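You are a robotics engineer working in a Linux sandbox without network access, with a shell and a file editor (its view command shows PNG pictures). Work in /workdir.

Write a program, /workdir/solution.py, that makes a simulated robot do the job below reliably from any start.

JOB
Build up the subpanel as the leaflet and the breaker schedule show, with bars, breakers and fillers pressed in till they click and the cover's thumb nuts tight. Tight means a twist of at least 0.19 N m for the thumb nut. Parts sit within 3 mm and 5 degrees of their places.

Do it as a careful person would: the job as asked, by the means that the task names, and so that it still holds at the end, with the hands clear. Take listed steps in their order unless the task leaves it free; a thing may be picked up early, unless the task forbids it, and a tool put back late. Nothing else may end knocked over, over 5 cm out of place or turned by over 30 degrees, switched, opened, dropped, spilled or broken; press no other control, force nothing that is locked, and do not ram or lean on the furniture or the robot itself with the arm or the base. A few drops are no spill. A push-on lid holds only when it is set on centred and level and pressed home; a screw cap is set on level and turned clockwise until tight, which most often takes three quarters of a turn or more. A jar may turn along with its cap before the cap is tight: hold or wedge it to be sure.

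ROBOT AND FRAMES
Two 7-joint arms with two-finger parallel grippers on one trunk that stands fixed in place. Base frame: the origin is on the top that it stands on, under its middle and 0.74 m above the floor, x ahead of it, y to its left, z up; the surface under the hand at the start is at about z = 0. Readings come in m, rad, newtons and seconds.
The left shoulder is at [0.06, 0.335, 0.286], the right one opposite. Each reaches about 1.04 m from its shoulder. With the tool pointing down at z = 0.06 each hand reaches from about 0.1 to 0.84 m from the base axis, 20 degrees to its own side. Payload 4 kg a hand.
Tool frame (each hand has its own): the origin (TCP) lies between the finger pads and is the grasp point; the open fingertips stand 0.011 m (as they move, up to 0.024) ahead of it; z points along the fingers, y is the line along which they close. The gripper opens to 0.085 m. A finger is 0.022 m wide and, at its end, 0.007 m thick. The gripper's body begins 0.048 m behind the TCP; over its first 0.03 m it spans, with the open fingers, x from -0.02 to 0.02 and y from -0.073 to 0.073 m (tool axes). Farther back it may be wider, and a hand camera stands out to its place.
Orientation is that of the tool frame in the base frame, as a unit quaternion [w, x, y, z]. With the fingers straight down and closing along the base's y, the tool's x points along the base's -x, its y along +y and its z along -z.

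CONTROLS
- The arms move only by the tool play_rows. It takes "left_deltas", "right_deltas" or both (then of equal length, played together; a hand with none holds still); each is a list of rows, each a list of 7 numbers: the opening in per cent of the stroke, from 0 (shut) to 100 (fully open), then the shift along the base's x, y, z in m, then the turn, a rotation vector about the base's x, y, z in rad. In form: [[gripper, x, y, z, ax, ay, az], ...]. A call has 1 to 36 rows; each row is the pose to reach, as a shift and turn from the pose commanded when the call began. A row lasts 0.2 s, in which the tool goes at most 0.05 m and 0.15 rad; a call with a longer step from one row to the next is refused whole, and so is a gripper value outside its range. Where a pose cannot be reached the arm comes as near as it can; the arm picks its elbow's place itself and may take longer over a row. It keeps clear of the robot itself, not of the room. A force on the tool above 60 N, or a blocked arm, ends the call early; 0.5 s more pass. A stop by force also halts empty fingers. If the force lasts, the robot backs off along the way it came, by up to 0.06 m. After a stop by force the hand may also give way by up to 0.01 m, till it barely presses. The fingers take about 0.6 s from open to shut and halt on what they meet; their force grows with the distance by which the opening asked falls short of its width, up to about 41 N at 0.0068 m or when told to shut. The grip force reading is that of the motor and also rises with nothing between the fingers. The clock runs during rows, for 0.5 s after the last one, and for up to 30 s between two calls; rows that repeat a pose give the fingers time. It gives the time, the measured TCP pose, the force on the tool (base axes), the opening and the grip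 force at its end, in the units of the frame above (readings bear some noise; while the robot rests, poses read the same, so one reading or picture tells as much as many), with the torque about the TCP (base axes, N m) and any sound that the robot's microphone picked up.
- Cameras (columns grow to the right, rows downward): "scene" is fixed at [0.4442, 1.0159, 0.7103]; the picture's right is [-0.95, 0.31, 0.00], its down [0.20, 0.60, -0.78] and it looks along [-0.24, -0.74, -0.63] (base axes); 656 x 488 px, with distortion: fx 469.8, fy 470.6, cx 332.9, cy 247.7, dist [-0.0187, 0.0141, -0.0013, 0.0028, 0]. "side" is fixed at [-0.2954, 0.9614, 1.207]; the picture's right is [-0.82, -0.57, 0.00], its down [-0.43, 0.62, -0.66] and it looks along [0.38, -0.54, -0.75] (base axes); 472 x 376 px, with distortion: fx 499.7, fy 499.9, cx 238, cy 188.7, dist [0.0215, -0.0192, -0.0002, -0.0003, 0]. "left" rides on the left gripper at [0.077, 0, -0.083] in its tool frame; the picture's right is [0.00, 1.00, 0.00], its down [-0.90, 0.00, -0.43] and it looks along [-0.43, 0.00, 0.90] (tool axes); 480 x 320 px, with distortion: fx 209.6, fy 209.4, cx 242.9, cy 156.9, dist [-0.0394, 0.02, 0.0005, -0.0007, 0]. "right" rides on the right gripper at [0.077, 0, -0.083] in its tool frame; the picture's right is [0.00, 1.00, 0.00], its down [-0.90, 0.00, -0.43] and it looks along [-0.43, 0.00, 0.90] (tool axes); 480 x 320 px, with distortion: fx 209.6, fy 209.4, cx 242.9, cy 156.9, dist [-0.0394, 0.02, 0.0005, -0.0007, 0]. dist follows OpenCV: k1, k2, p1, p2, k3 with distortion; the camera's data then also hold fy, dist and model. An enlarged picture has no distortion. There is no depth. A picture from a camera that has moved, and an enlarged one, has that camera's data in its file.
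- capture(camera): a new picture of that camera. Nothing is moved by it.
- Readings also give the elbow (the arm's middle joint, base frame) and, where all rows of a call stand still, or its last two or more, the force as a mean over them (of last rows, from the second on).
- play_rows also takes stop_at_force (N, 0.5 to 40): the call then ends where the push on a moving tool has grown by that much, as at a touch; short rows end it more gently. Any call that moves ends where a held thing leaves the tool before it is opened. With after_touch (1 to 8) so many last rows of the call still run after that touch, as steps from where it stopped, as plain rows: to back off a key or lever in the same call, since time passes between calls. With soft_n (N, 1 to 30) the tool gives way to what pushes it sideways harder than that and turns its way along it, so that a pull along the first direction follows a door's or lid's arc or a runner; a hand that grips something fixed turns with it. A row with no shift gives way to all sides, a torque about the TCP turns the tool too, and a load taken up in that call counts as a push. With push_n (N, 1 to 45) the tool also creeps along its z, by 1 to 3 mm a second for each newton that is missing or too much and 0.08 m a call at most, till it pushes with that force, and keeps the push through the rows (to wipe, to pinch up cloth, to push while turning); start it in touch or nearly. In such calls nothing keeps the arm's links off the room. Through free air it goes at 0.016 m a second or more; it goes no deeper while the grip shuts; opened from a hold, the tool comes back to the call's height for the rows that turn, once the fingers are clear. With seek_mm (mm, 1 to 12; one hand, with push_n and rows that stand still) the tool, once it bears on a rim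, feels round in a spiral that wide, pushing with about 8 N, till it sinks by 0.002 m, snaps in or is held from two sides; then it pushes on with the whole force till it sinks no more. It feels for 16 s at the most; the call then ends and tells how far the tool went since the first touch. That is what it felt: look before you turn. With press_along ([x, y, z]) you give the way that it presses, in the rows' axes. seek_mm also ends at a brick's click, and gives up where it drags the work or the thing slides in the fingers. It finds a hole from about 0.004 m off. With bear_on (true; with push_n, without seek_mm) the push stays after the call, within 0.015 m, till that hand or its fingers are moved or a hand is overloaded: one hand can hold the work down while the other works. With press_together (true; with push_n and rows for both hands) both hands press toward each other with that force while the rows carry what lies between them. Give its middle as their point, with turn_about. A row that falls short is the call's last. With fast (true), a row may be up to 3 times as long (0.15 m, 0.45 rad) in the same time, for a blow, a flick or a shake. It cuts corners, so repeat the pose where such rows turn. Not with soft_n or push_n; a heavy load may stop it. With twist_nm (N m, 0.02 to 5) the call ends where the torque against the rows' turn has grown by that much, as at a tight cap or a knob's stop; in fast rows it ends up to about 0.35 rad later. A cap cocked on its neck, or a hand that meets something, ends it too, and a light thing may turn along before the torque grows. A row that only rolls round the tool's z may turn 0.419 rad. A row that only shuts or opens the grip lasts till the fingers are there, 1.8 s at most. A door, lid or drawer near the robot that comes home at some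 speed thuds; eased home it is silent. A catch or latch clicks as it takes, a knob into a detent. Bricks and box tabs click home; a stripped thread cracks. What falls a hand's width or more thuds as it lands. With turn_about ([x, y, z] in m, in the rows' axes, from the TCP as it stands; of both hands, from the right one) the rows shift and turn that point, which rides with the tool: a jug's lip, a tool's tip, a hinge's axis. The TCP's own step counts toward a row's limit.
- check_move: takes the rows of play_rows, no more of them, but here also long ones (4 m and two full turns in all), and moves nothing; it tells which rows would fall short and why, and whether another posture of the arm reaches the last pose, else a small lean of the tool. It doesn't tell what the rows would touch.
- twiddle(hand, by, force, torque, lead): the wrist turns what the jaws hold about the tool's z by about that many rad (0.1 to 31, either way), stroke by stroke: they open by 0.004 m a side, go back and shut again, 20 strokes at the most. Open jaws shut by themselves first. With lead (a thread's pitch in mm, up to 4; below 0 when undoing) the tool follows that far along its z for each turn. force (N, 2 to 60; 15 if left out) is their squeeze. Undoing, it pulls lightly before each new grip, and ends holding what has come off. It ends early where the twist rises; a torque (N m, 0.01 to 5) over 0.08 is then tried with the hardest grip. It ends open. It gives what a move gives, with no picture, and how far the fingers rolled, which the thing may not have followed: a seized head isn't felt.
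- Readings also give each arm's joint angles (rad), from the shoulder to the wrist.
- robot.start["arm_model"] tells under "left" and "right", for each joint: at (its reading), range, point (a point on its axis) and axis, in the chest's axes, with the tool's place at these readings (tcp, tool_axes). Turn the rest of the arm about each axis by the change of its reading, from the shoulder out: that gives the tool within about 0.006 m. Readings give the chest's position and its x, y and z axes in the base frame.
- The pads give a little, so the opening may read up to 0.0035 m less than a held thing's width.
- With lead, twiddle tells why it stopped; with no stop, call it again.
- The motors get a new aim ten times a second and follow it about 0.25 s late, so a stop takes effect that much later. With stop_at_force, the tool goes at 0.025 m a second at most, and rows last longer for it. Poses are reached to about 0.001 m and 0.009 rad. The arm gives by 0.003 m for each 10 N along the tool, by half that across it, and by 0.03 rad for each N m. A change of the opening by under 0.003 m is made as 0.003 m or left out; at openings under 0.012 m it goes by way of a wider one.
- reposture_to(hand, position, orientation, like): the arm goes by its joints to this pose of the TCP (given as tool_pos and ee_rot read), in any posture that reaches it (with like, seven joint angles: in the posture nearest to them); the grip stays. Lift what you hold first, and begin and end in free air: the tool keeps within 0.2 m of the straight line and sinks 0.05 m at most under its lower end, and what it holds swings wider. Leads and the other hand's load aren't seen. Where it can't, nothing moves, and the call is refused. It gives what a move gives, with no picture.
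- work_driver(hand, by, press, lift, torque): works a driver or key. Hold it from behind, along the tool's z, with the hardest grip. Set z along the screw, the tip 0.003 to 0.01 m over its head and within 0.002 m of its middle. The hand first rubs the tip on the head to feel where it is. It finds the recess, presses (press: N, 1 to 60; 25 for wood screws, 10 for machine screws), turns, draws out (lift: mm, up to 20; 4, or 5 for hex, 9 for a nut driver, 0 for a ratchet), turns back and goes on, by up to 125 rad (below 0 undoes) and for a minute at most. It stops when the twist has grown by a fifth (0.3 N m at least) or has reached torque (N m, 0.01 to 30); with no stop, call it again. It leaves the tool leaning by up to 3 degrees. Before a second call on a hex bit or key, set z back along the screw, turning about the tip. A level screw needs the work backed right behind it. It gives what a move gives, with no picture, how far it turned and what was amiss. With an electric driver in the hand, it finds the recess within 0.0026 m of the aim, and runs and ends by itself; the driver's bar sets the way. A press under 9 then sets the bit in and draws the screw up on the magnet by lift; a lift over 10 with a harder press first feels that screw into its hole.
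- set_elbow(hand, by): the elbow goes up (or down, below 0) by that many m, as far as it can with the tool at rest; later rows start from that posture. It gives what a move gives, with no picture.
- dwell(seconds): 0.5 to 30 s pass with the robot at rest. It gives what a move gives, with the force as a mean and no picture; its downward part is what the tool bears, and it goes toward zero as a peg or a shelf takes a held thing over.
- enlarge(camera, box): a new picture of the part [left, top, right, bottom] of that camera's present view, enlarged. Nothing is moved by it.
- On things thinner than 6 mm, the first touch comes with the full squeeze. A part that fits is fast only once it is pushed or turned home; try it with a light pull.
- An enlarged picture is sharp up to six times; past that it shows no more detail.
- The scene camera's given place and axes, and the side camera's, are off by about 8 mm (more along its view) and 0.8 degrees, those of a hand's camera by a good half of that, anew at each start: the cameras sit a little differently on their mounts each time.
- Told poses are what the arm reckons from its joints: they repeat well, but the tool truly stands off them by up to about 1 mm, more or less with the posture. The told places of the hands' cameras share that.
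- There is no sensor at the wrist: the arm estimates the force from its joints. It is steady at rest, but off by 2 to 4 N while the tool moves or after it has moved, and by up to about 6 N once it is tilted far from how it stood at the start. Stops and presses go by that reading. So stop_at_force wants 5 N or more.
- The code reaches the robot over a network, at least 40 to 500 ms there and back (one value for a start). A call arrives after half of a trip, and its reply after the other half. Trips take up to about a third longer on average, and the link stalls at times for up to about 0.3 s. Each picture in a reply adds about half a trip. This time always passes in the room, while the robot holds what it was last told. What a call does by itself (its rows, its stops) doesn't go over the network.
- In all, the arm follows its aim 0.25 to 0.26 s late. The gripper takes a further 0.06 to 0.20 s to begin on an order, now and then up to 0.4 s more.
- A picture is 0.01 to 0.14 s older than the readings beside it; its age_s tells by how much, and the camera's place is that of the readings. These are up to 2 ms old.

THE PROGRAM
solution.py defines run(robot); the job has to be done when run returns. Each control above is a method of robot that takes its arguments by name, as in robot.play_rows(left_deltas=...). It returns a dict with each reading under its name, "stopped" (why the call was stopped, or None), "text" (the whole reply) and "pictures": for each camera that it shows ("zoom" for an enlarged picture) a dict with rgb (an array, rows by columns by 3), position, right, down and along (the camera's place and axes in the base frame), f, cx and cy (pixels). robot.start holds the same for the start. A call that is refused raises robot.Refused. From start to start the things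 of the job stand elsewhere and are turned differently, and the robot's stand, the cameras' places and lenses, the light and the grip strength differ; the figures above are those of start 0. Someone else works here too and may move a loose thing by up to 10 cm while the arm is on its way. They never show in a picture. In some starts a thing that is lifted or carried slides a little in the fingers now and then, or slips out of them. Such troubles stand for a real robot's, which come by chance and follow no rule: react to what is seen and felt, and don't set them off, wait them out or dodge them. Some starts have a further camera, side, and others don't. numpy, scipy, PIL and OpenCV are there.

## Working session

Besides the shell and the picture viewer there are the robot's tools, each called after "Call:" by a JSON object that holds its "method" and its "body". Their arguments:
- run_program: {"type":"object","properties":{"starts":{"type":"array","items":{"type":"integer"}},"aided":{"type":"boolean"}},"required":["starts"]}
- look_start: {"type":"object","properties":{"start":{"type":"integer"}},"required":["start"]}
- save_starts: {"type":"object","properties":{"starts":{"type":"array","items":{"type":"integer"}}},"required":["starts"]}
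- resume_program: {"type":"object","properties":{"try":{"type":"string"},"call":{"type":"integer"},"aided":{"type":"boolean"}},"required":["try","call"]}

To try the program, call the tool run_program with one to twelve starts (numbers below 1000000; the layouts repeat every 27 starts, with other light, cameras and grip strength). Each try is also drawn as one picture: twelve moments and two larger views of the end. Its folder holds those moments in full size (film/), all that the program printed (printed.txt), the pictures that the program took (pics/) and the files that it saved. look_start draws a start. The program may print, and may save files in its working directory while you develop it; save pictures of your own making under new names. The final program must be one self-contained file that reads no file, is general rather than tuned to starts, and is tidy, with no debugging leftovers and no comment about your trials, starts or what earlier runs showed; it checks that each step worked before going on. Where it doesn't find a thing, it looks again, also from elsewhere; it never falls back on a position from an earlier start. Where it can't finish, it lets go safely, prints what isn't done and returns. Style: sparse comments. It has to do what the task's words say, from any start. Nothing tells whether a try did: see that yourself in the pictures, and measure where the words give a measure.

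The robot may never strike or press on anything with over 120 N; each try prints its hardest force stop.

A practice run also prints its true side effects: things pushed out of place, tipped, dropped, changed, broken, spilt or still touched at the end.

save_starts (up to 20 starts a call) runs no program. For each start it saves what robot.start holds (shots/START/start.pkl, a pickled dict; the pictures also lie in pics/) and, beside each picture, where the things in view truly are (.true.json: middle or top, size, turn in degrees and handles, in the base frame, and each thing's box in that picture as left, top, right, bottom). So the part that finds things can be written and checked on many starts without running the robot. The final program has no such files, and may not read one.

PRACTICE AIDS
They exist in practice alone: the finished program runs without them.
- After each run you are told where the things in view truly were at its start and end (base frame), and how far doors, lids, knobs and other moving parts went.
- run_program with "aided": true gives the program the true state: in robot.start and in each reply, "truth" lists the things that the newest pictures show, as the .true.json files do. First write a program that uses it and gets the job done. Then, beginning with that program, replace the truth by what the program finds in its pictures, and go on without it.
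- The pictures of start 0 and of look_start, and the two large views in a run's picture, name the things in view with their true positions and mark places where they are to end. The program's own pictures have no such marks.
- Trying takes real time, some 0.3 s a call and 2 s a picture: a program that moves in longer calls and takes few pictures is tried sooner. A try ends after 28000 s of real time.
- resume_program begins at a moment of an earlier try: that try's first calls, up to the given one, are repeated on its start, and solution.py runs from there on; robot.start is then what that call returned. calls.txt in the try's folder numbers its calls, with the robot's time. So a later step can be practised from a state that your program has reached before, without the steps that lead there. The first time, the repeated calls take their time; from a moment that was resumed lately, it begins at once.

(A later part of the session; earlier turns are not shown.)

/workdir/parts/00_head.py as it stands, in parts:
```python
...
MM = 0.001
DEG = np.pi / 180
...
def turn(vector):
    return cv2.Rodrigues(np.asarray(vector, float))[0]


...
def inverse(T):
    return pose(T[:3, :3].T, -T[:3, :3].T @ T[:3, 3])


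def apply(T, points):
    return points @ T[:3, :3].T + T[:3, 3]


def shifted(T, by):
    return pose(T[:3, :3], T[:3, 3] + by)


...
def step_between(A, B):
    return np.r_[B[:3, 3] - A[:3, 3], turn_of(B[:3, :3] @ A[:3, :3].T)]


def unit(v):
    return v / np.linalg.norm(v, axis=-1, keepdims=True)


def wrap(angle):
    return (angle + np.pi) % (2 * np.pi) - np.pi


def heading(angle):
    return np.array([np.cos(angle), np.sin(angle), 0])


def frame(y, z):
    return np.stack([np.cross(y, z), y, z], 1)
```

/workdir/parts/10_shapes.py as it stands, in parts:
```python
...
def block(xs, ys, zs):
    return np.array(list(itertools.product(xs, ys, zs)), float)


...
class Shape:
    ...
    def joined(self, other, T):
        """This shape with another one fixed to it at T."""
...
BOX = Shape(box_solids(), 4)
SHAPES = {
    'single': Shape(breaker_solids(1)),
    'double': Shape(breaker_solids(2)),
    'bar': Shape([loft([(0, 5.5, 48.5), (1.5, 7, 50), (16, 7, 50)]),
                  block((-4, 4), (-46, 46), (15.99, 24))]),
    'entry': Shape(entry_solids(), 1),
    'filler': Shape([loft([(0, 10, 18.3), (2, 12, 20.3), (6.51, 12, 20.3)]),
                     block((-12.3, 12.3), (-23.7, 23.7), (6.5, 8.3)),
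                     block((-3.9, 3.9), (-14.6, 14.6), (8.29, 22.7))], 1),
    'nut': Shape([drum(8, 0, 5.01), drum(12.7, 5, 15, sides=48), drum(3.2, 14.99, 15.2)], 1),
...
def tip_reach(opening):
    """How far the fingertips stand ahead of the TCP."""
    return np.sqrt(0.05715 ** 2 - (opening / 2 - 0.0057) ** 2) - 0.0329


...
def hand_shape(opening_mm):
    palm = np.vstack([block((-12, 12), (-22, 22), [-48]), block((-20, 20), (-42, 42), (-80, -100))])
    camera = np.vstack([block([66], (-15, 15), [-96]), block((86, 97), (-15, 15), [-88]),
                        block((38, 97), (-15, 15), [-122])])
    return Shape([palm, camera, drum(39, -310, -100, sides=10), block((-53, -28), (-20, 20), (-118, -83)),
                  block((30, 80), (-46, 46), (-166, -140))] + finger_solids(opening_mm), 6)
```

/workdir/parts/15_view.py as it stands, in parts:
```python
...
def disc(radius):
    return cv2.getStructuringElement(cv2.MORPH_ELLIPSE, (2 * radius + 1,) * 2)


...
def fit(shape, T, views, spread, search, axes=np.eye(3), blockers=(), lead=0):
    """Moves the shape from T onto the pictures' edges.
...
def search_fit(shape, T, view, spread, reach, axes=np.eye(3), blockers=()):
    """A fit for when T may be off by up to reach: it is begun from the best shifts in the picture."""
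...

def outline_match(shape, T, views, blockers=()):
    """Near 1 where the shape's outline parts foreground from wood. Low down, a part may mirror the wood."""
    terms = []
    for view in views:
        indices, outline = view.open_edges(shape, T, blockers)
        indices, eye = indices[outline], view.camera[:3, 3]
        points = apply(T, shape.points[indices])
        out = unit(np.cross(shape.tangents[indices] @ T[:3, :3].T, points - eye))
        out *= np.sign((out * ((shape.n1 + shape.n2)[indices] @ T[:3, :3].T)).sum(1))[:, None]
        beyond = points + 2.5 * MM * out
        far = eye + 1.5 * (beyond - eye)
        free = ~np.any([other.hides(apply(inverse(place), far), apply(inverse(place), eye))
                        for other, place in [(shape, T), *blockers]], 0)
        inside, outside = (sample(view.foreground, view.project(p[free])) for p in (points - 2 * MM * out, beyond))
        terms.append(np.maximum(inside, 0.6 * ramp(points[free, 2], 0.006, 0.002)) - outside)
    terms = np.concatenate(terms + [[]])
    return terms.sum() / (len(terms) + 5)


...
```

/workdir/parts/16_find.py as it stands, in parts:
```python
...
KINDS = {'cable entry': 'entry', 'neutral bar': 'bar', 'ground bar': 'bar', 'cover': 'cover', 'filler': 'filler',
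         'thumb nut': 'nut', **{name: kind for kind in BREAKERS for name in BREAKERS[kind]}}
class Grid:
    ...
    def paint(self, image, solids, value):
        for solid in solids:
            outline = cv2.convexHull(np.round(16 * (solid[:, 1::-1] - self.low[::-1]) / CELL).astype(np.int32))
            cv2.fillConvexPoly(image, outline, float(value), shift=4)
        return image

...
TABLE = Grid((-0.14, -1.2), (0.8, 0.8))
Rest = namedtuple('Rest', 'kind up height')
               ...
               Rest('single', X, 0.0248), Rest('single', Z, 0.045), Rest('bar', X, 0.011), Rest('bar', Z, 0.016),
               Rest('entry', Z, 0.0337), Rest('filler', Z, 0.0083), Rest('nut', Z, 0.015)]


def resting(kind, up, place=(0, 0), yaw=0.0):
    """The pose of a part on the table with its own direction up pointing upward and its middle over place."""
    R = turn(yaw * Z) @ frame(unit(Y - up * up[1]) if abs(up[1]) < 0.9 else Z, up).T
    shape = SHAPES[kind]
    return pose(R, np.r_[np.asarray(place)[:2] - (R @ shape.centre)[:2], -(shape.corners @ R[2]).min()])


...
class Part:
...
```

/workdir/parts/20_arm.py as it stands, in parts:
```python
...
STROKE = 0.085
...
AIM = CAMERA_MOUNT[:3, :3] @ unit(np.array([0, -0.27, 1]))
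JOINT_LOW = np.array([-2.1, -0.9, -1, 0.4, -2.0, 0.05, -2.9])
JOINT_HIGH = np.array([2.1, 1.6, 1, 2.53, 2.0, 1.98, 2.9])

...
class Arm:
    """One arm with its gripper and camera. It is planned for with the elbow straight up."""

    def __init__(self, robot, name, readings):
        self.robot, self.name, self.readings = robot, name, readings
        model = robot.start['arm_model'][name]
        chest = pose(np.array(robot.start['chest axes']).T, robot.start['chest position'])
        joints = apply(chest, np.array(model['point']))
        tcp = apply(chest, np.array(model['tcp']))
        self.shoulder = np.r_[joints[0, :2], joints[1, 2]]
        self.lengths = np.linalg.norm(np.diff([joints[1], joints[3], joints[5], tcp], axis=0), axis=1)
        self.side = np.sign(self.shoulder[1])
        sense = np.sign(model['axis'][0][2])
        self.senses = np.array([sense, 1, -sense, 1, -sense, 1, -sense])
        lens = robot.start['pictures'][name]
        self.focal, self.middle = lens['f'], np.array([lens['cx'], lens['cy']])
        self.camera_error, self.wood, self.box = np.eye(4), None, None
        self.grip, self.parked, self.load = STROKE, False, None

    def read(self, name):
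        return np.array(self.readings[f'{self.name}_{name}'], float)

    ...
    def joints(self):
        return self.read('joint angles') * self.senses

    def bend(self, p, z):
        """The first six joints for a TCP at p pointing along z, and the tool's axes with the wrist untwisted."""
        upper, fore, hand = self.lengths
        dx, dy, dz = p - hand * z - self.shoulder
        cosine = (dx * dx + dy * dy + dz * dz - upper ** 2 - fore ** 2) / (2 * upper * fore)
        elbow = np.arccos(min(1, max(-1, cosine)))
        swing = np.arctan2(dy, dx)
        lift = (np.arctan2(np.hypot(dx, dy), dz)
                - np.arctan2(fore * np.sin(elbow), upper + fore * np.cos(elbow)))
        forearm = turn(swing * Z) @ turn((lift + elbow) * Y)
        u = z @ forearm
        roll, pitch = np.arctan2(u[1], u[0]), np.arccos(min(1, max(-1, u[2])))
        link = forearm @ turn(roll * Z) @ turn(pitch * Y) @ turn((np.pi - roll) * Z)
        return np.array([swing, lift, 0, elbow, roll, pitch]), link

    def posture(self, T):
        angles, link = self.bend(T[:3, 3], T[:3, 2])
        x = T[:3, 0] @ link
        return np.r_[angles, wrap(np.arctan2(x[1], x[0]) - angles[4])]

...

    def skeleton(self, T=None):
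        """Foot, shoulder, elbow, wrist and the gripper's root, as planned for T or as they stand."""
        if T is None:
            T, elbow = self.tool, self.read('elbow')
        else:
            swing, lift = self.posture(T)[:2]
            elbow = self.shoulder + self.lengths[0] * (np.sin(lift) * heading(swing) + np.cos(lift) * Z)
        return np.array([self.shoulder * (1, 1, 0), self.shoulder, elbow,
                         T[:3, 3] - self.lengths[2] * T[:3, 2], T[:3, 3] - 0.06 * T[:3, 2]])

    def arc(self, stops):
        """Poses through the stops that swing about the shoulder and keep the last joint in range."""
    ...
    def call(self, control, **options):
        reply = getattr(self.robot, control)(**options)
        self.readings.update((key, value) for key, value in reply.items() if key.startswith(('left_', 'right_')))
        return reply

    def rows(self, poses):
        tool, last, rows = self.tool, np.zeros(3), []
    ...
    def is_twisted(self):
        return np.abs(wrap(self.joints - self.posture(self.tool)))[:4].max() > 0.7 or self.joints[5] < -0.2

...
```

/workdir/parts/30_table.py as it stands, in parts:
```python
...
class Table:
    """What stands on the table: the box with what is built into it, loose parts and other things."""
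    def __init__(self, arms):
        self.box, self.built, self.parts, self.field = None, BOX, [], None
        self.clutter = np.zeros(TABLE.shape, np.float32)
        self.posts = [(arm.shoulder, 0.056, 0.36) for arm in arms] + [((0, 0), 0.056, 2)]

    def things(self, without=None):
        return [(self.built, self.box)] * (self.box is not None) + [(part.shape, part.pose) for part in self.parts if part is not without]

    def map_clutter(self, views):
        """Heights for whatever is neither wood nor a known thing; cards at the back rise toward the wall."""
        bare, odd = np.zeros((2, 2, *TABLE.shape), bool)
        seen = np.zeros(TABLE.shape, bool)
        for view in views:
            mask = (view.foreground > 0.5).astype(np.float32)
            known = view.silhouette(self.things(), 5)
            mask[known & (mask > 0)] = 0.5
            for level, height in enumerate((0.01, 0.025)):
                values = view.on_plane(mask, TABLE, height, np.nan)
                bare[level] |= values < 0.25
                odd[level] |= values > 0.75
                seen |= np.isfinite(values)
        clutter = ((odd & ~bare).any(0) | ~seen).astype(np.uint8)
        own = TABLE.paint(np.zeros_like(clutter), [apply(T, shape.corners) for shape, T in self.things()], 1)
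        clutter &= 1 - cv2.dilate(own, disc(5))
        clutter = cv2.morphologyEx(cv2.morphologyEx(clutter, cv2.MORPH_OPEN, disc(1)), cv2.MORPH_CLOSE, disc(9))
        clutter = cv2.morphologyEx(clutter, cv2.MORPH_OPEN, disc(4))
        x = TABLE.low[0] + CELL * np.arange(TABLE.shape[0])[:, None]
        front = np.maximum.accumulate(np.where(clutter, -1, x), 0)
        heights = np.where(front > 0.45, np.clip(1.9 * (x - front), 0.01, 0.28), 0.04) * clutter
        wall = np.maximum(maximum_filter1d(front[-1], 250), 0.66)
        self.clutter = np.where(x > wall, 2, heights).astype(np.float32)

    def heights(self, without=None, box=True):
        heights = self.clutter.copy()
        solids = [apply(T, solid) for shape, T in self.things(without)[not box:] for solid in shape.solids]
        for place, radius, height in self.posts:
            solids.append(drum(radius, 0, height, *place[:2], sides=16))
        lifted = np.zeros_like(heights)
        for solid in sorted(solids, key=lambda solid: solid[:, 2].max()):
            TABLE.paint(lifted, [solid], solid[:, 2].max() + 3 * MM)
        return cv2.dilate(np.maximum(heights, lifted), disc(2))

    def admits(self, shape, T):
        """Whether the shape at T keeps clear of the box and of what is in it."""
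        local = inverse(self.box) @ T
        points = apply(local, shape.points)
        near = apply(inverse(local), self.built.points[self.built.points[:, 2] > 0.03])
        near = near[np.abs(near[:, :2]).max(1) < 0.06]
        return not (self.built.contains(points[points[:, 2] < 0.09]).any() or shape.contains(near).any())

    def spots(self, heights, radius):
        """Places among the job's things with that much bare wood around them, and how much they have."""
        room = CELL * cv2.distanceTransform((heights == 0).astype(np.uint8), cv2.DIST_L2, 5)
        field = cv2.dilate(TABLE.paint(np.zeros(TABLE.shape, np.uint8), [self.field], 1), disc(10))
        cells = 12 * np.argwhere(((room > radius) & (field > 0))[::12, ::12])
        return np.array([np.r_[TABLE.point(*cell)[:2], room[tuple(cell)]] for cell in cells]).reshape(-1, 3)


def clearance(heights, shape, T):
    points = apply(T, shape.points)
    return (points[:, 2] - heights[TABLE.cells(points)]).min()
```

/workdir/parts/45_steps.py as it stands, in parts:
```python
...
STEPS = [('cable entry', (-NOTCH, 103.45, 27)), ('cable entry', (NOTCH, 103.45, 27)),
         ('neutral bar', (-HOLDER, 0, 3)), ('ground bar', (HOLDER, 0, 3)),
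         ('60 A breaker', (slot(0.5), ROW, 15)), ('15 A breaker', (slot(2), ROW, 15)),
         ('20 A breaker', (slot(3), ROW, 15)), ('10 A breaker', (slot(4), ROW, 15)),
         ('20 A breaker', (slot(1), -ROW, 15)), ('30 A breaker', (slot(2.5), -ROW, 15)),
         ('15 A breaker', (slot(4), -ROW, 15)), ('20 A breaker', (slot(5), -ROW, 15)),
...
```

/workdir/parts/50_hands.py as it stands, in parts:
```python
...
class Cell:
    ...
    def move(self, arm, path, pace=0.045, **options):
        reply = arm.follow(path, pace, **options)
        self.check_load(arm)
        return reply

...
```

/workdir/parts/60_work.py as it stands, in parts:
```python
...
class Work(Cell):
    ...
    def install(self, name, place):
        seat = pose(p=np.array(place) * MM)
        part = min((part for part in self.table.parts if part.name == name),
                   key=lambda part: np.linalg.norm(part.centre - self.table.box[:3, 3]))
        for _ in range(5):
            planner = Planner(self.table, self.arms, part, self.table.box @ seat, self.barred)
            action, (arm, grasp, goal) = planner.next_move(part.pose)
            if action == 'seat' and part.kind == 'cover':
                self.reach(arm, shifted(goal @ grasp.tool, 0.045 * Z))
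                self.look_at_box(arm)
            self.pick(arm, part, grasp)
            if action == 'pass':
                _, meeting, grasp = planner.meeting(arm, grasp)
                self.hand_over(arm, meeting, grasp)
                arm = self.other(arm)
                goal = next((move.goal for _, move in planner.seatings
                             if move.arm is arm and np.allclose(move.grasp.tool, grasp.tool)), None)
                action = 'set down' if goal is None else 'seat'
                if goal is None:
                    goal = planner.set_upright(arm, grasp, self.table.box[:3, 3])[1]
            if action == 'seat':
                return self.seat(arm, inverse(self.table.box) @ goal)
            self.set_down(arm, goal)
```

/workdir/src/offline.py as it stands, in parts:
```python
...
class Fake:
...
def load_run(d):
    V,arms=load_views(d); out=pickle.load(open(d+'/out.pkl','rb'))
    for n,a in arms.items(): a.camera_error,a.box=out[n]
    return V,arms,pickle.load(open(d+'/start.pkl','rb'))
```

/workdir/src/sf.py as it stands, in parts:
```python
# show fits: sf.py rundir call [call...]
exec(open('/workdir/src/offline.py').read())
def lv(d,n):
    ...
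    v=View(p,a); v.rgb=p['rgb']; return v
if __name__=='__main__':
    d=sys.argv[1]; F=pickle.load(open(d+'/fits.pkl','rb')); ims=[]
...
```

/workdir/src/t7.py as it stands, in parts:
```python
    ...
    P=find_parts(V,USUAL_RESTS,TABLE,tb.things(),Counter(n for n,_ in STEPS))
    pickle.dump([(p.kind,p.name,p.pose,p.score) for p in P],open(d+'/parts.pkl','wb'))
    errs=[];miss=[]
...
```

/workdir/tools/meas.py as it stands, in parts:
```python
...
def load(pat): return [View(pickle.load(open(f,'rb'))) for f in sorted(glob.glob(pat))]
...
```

```bash
cd /workdir && python3 - <<'EOF'
def sub(path,*pairs):
    s=open(path).read()
    for a,b in pairs:
        assert s.count(a)==1,(path,a,s.count(a))
        s=s.replace(a,b)
    open(path,'w').write(s)
sub('parts/20_arm.py',
("JOINT_LOW = np.array([-2.1, -0.9, -1, 0.4, -2.0, 0.05, -2.9])\nJOINT_HIGH = np.array([2.1, 1.6, 1, 2.53, 2.0, 1.98, 2.9])",
 "JOINT_LOW = np.array([-2.1, -0.9, -1, 0.4, -3, -0.9, -2.9])\nJOINT_HIGH = np.array([2.1, 1.6, 1, 2.55, 3, 1.98, 2.9])"),
("        link = forearm @","        if abs(roll) > 1.9:\n            roll, pitch = wrap(roll + np.pi), -pitch\n        link = forearm @"),
("""    def skeleton(self, T=None):
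        \"\"\"Foot, shoulder, elbow, wrist and the gripper's root, as planned for T or as they stand.\"\"\"
        if T is None:
            T, elbow = self.tool, self.read('elbow')
        else:
            swing, lift = self.posture(T)[:2]
            elbow = self.shoulder + self.lengths[0] * (np.sin(lift) * heading(swing) + np.cos(lift) * Z)
        return np.array([self.shoulder * (1, 1, 0), self.shoulder, elbow,
                         T[:3, 3] - self.lengths[2] * T[:3, 2], T[:3, 3] - 0.06 * T[:3, 2]])

""",""),
("        return reply\n\n    def rows","        self.heard += str(reply.get('heard') or '')\n        return reply\n\n    def rows"),
("self.grip, self.parked, self.load = STROKE, False, None","self.grip, self.parked, self.load, self.heard = STROKE, False, None, ''"),
("        return np.abs(wrap(self.joints - self.posture(self.tool)))[:4].max() > 0.7 or self.joints[5] < -0.2",
 "        return (np.abs(wrap(self.joints - self.posture(self.tool))) > (1, 1, 1, 1, 2.2, 1.2, 4)).any()"),
)
sub('parts/15_view.py',
("def outline_match(","""def refit(shape, T, view, near, far, reach, axes=np.eye(3), blockers=()):
    \"\"\"A fit with the spread near, unless one with the spread far is clearly better.\"\"\"
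    close = fit(shape, T, [view], near, 0.002, axes, blockers)
    if close.support > 0.85:
        return close
    wide = search_fit(shape, T, view, far, reach, axes, blockers)
    return wide if wide.support > close.support + 0.1 else close


def outline_match("""))
sub('parts/30_table.py',
("        self.clutter = np.zeros(TABLE.shape, np.float32)\n","        self.strange, self.clutter = np.ones(TABLE.shape, bool), None\n"),
("""    def things(self, without=None):
        return [(self.built, self.box)] * (self.box is not None) + [(part.shape, part.pose) for part in self.parts if part is not without]
""","""    def things(self, without=()):
        loose = [(part.shape, part.pose) for part in self.parts if part not in without]
        return [(self.built, self.box)] * (self.box is not None) + loose
"""),
("        clutter = ((odd & ~bare).any(0) | ~seen).astype(np.uint8)\n        own = TABLE.paint(np.zeros_like(clutter), [apply(T, shape.corners) for shape, T in self.things()], 1)\n        clutter &= 1 - cv2.dilate(own, disc(5))\n        clutter = cv2.morphologyEx(cv2.morphologyEx(clutter, cv2.MORPH_OPEN, disc(1)), cv2.MORPH_CLOSE, disc(9))\n",
 "        own = TABLE.paint(np.zeros(TABLE.shape), [apply(T, shape.corners) for shape, T in self.things()], 1)\n        self.strange = np.where(seen, (odd & ~bare).any(0), self.strange) & (cv2.dilate(own, disc(5)) == 0)\n        clutter = cv2.morphologyEx(self.strange.astype(np.uint8), cv2.MORPH_OPEN, disc(1))\n        clutter = cv2.morphologyEx(clutter, cv2.MORPH_CLOSE, disc(9))\n"),
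("    def heights(self, without=None, box=True):\n        heights = self.clutter.copy()\n","    def heights(self, without=(), box=True):\n"),
("lifted = np.zeros_like(heights)","lifted = np.zeros_like(self.clutter)"),
("np.maximum(heights, lifted)","np.maximum(self.clutter, lifted)"),
("self.strange, self.clutter = np.ones(TABLE.shape, bool), None","self.strange, self.clutter = np.ones(TABLE.shape, bool), np.zeros(TABLE.shape, np.float32)"),
)
sub('parts/16_find.py',
("def resting(","""ODD_RESTS = [Rest('entry', Y, 0.0132), Rest('entry', X, 0.038), Rest('double', Y, 0.076), Rest('single', Y, 0.076)]


def resting("""),
("0.0083), Rest('nut', Z, 0.015)]\n\n\n","0.0083), Rest('nut', Z, 0.015)]\n"))
EOF
cat > parts/40_plan.py <<'EOF'
# ---------------------------------------------------------------- planning

Grasp = namedtuple('Grasp', 'tool width')
Move = namedtuple('Move', 'arm grasp goal')
SLACK, PLAY, HOVER = 0.1, 0.009, 0.1
AROUND = [heading(angle * DEG) for angle in range(0, 180, 30)]

# Closing axis, width and middle (mm) of the ways to hold a part for moving it.
PINCHES = {'single': [(Y, 76, (0, 0, 28)), (X, 24.8, (0, 0, 30)), (Z, 45, (0, 31, 22.5)), (Z, 45, (0, -31, 22.5))],
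           'double': [(Y, 76, (0, 0, 28)), (X, 50.2, (0, 0, 30)), (Z, 45, (0, 31, 22.5)), (Z, 45, (0, -31, 22.5))],
           'bar': [(Z, 24, (0, y, 12)) for y in (0, -24, 24)] + [(X, 14, (0, 0, 9))],
           'entry': [(Y, 13.2, (0, 0, 19)), (X, 38, (0, 0, 19))],
           'filler': [(Y, 30, (0, 0, 19)), (X, 8, (0, 0, 19)), (Y, 47.6, (0, 0, 7))],
           'nut': [(closing, 25.6, (0, 0, 9)) for closing in AROUND],
           'cover': []}

# Closing axes, width, fingertip places (mm) and leans (degrees) of the ways to hold a part for seating it.
SEAT_HOLDS = {'single': ([Y], 40, [(0, 0, 45.5)], (0, 12, 24, 36)),
              'double': ([Y], 40, [(0, 0, 45.5)], (0, 12, 24, 36)),
              'bar': ([X], 8, [(0, 24, 16.4), (0, -24, 16.4)], (0, 10, 20)),
              'entry': ([Y], 13.2, [(0, 0, 14)], (0, 12, 24)),
              'filler': ([Y], 30, [(0, 0, 8.8)], (0, 12, 24, 36)),
              'cover': ([X, Y], 24, [(0, 0, 7)], (0, 12, 24)),
              'nut': (AROUND, 25.6, [(0, 0, 5)], (0, 18))}
# The same for pressing on its top with the fingers shut.
PRESSES = {'bar': ([Y], 0, [(0, 0, 24)], (0, 12, 24)), 'filler': ([X, Y], 0, [(0, 0, 22.7)], (0, 12, 24, 36))}


def grasp_at(closing, approach, tip, width):
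    return Grasp(pose(frame(closing, approach), tip - tip_reach(width) * approach), width)


def grasps_from_above(closings, width, tips, leans):
    for closing, tip, lean, s in itertools.product(closings, tips, {*leans, *(-lean for lean in leans)}, (1, -1)):
        lean *= DEG
        yield grasp_at(s * closing, turn(lean * closing) @ -Z, (tip + 11 * abs(np.sin(lean)) * Z) * MM, width * MM)


def loose_grasps(kind, T):
    """Holds of a part as it lies, with the fingers leaning about their closing axis."""
    up = T[2, :3]
    for closing, width, middle in PINCHES[kind]:
        if abs(closing @ up) < 0.2:
            for lean, s in itertools.product(np.array([0, 20, -20, 35, -35, 45, -45, 55, -55]) * DEG, (1, -1)):
                approach = turn(lean * closing) @ unit(closing * (closing @ up) - up)
                tip = np.array(middle) * MM + 0.006 * approach
                tip += up * max(0, 0.003 + 0.011 * abs(np.sin(lean)) - apply(T, tip)[2])
                yield grasp_at(s * closing, approach, tip, width * MM)


def hand_on(width, play=PLAY):
    return hand_shape(round(min(STROKE, width + play) / MM))


def best_of(options):
    """The option that begins with the greatest ease."""
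    return max(options, key=lambda option: option[0], default=None)


def ranked(options):
    return sorted((option for option in options if option[0] > 0), key=lambda option: -option[0])


class Planner:
    """Finds the next move that brings a part toward its seat, as if the parts in without were gone."""

    def __init__(self, cell, part, seat, without=()):
        self.table, self.arms, self.barred = cell.table, cell.arms, cell.barred
        self.kind, self.seat, self.meetings = part.kind, cell.table.box @ seat, {}
        self.heights, self.around = (self.table.heights([part, *without], box) for box in (True, False))
        self.seatings = self.ways_in(SEAT_HOLDS[self.kind])

    def ways_in(self, holds):
        """The handiest Moves that end with the part in its seat; a hand leans only where it has to."""
        angles = {'cover': [0], 'nut': range(0, 360, 30)}.get(self.kind, [0, 180])
        goals = [self.seat @ pose(turn(angle * DEG * Z)) for angle in angles]
        ways = []
        for arm, grasp in itertools.product(self.arms, grasps_from_above(*holds)):
            for ease, goal in ranked((self.ease(arm, goal, grasp, self.around), goal) for goal in goals):
                if self.table.admits(hand_on(grasp.width), goal @ grasp.tool):
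                    straightness = grasp.tool[2, 2] ** (40 if self.kind == 'nut' else 6)
                    ways.append((min(ease, 0.5) * straightness, Move(arm, grasp, goal)))
                    break
        return [way for way in ways if way[0] > 0.7 * best_of(ways)[0]]

    def ease(self, arm, T, grasp, heights=None):
        """Above 0 where the arm can come down to this hold of the part at T; the more the better."""
        tool, heights = T @ grasp.tool, self.heights if heights is None else heights
        slack = arm.slack(tool) if tool[2, 2] < -0.55 else 0
        if slack > SLACK:
            slack = min(slack, arm.slack(shifted(tool, HOVER * Z)) + 0.05)
        if slack <= SLACK or clearance(heights, hand_on(grasp.width), tool) < MM:
            return 0
        if any(arm is other and np.abs(step_between(tool, pose) * (5, 5, 5, 1, 1, 1)).max() < 0.15
               for other, pose in self.barred):
            return 0
        return min(slack, 0.45) + 0.2 * (clearance(heights, hand_on(grasp.width, 0.024), tool) > 0)

    def direct(self, T):
        """The best way from T straight into the seat, with its ease."""
        options = ranked((self.ease(move.arm, T, move.grasp), ease, move) for ease, move in self.seatings
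                         if T[2, 2] > 0.97)
        best = max(options, key=lambda option: option[0] + 4 * option[1], default=None)
        return best and best[::2]

    def holds(self, T):
        return ranked((self.ease(arm, T, grasp), arm, grasp)
                      for arm, grasp in itertools.product(self.arms, loose_grasps(self.kind, T)))

    @cached_property
    def spots(self):
        return self.table.spots(self.heights)

    def landings(self, arm, grasp, up, near):
        """Poses on the table with up upward at which the arm can let go of the part, the handiest first."""
        if -grasp.tool[:3, 2] @ up < 0.55:
            return
        flat = apply(resting(self.kind, up), SHAPES[self.kind].corners)
        spots = self.spots[self.spots[:, 2] > np.hypot(flat[:, 0], flat[:, 1]).max() + 0.002]
        reach = np.linalg.norm(spots[:, :2] - arm.shoulder[:2], axis=1)
        costs = (0.3 * np.linalg.norm(spots[:, :2] - near[:2], axis=1) + np.maximum(np.abs(reach - 0.42), 0.1)
                 - 2 * np.minimum(spots[:, 2], 0.07))
        chosen = []
        for spot in spots[np.argsort(costs)]:
            if len(chosen) < 30 and all(np.linalg.norm(spot[:2] - other) > 0.05 for other in chosen):
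                chosen.append(spot[:2])
                poses = [resting(self.kind, up, spot, yaw * DEG) for yaw in range(0, 360, 30)]
                yield from ranked((self.ease(arm, T, grasp), T) for T in poses)

    def set_upright(self, arm, grasp, near, tries=90):
        """Where to stand the held part so that it can go into its seat from there."""
        options = []
        for ease, T in itertools.islice(self.landings(arm, grasp, Z, near), tries):
            onward = self.direct(T)
            if onward:
                options.append((min(ease, onward[0]), T))
                if options[-1][0] > 0.5:
                    break
        return best_of(options)

    def by_table(self, T, tries=8):
        options = []
        for ease, arm, grasp in [hold for hold in self.holds(T) if -hold[2].tool[2, 2] > 0.55][:tries]:
            landing = self.set_upright(arm, grasp, self.table.box[:3, 3], 12 * tries)
            if landing:
                options.append((min(ease, landing[0]) + 0.3 * min(-grasp.tool[2, 2], -(T @ grasp.tool)[2, 2]),
                                Move(arm, grasp, landing[1])))
                if options[-1][0] > 0.7:
                    break
        return best_of(options)

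    def meeting(self, arm, grasp):
        """Where a bar held on its side is passed to the other hand: (ease, its pose, the other's hold)."""
        key = arm, (grasp.tool.round(3) + 0).tobytes()
        if key not in self.meetings:
            other, end = self.arms[arm is self.arms[0]], np.sign(grasp.tool[1, 3])
            theirs = next(hold for hold in grasps_from_above(*SEAT_HOLDS['bar'][:3], [0])
                          if hold.tool[1, 3] * end < 0 > hold.tool[1, 0] * end)
            options = []
            for x, y, yaw in itertools.product((0.24, 0.3, 0.36), np.linspace(-0.15, 0.15, 7), range(0, 360, 15)):
                T = shifted(resting('bar', unit(Z - np.sign(grasp.tool[0, 2]) * X), (x, y), yaw * DEG), 0.13 * Z)
                if (T @ grasp.tool)[1, 2] * arm.side < -0.45:
                    slack = min(arm.slack(T @ grasp.tool), other.slack(T @ theirs.tool))
                    over_box = (np.abs(apply(inverse(self.table.box), T[:3, 3])[:2]) < (0.17, 0.15)).all()
                    options.append((min(slack, 0.45) - 0.1 * over_box - 0.1 * abs(y), T, theirs))
            self.meetings[key] = best_of(options)
        return self.meetings[key]

    def by_hand(self, T):
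        """A bar is taken by one end, with the camera and any lean toward that end, and passed on."""
        options = []
        for ease, arm, grasp in self.holds(T) if self.kind == 'bar' else []:
            camera, _, approach, place = grasp.tool[1]
            if abs(grasp.tool[0, 2]) > 0.8 and camera * place > 0.01 and approach * place < 1e-4:
                meeting = self.meeting(arm, grasp)[0]
                if meeting > SLACK:
                    options.append((min(ease, meeting + 0.2) - 0.2 * abs(approach), Move(arm, grasp, None)))
        return best_of(options)

    def onward(self, T, tries=8):
        for action, way in (('seat', self.direct), ('pass', self.by_hand),
                            ('set down', lambda T: self.by_table(T, tries))):
            option = way(T)
            if option:
                return action, option[1]

    def set_aside(self, T, suits):
        """A Move that lays the part elsewhere, as it lies now, at a pose that suits."""
        for _, arm, grasp in self.holds(T)[:8]:
            for ease, goal in itertools.islice(self.landings(arm, grasp, T[2, :3], self.table.box[:3, 3]), 0, 150, 3):
                if ease > 0.3 and suits(goal):
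                    return 'set down', Move(arm, grasp, goal)

    def next_move(self, T):
        """What to do with the part at T, and the Move; None where there is no way."""
        if self.seatings:
            return self.onward(T) or self.set_aside(T, lambda goal: self.onward(goal, 2))
EOF
python3 - <<'EOF'
def sub(path,*pairs):
    s=open(path).read()
    for a,b in pairs:
        assert s.count(a)==1,(path,a,s.count(a))
        s=s.replace(a,b)
    open(path,'w').write(s)
sub('/workdir/parts/30_table.py',
("""    def spots(self, heights, radius):
        \"\"\"Places among the job's things with that much bare wood around them, and how much they have.\"\"\"""","""    def spots(self, heights):
        \"\"\"Places among the job's things, each with the radius of bare wood around it.\"\"\""""),
("(room > radius)","(room > 0.015)"))
sub('/workdir/parts/10_shapes.py',
("""block((-12.3, 12.3), (-23.7, 23.7), (6.5, 8.3)),
                     block((-3.9, 3.9), (-14.6, 14.6), (8.29, 22.7))]""","""block((-12.3, 12.3), (-23.8, 23.8), (6.5, 8.3)),
                     block((-3.9, 3.9), (-14.8, 14.8), (8.29, 22.7))]"""))
EOF
cat > src/t4.py <<'EOF'
# offline planner test on state_0.pkl files or survey dirs
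exec(open('/workdir/src/offline.py').read())
import os,gzip
class C: pass
def cell_of(d):
    c=C(); c.barred=[]
    if os.path.exists(d+'/state_0.pkl'):
        st=pickle.load(gzip.open(d+'/state_0.pkl')); c.arms=[]
        for x in st['arms']:
            a=Arm.__new__(Arm); vars(a).update(x); a.readings=st['readings']; a.load=None; c.arms.append(a)
        c.table=Table.__new__(Table); vars(c.table).update(st['table']); c.table.clutter=c.table.clutter.astype(np.float32); c.table.parts=[Part(*p) for p in st['parts']]; c.table.built=BOX
    else:
        V,fa,st=load_run(d); c.arms=[Arm(Fake(st),n,st) for n in('left','right')]
        tb=c.table=Table(c.arms); tb.box=fa['right'].box; tb.parts=[Part(*a) for a in pickle.load(open(d+'/parts.pkl','rb'))]
        tb.field=np.vstack([apply(T,s.corners) for s,T in tb.things()]); tb.map_clutter(V)
    c.__class__=Work
    return c
def dry(c,stop=None):
    tb=c.table; out=[]
    for k,(name,p) in enumerate(STEPS):
        if k==stop: break
        seat=pose(p=np.array(p)*MM); txt=name[:2]+':'
        for _ in range(5):
            try: part,P,act,mv=c.choose(name,seat)
            except Trouble as e: txt+='FAIL'; part=next((q for q in tb.parts if q.name==name),None); break
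            txt+=('*' if part.name!=name else '')+mv.arm.name[0].upper()+{'seat':'s','pass':'p','set down':'d','drag':'g'}[act]
            if act=='pass':
                e,T,g=P.meeting(mv.arm,mv.grasp); act,mv=P.after_pass(c.other(mv.arm),g); txt+=act[2].replace('t','d').replace('a','s')
            if act=='seat':
                lean=round(np.degrees(np.arccos(-mv.grasp.tool[2,2]))); txt+=str(lean or ''); break
            part.pose=mv.goal
        else: txt+='LOOP'
        if part in tb.parts: tb.parts.remove(part)
        tb.built=tb.built.joined(SHAPES[KINDS[name]],seat); out.append(txt)
    return out
if __name__=='__main__':
    for d in sys.argv[1:]:
        c=cell_of(d); t=time.time(); out=dry(c)
        print(d.split('start')[-1],(c.table.box[:2,3]*100).round(),'%ds'%(time.time()-t),*out)
EOF
```

```text
(no output)
```

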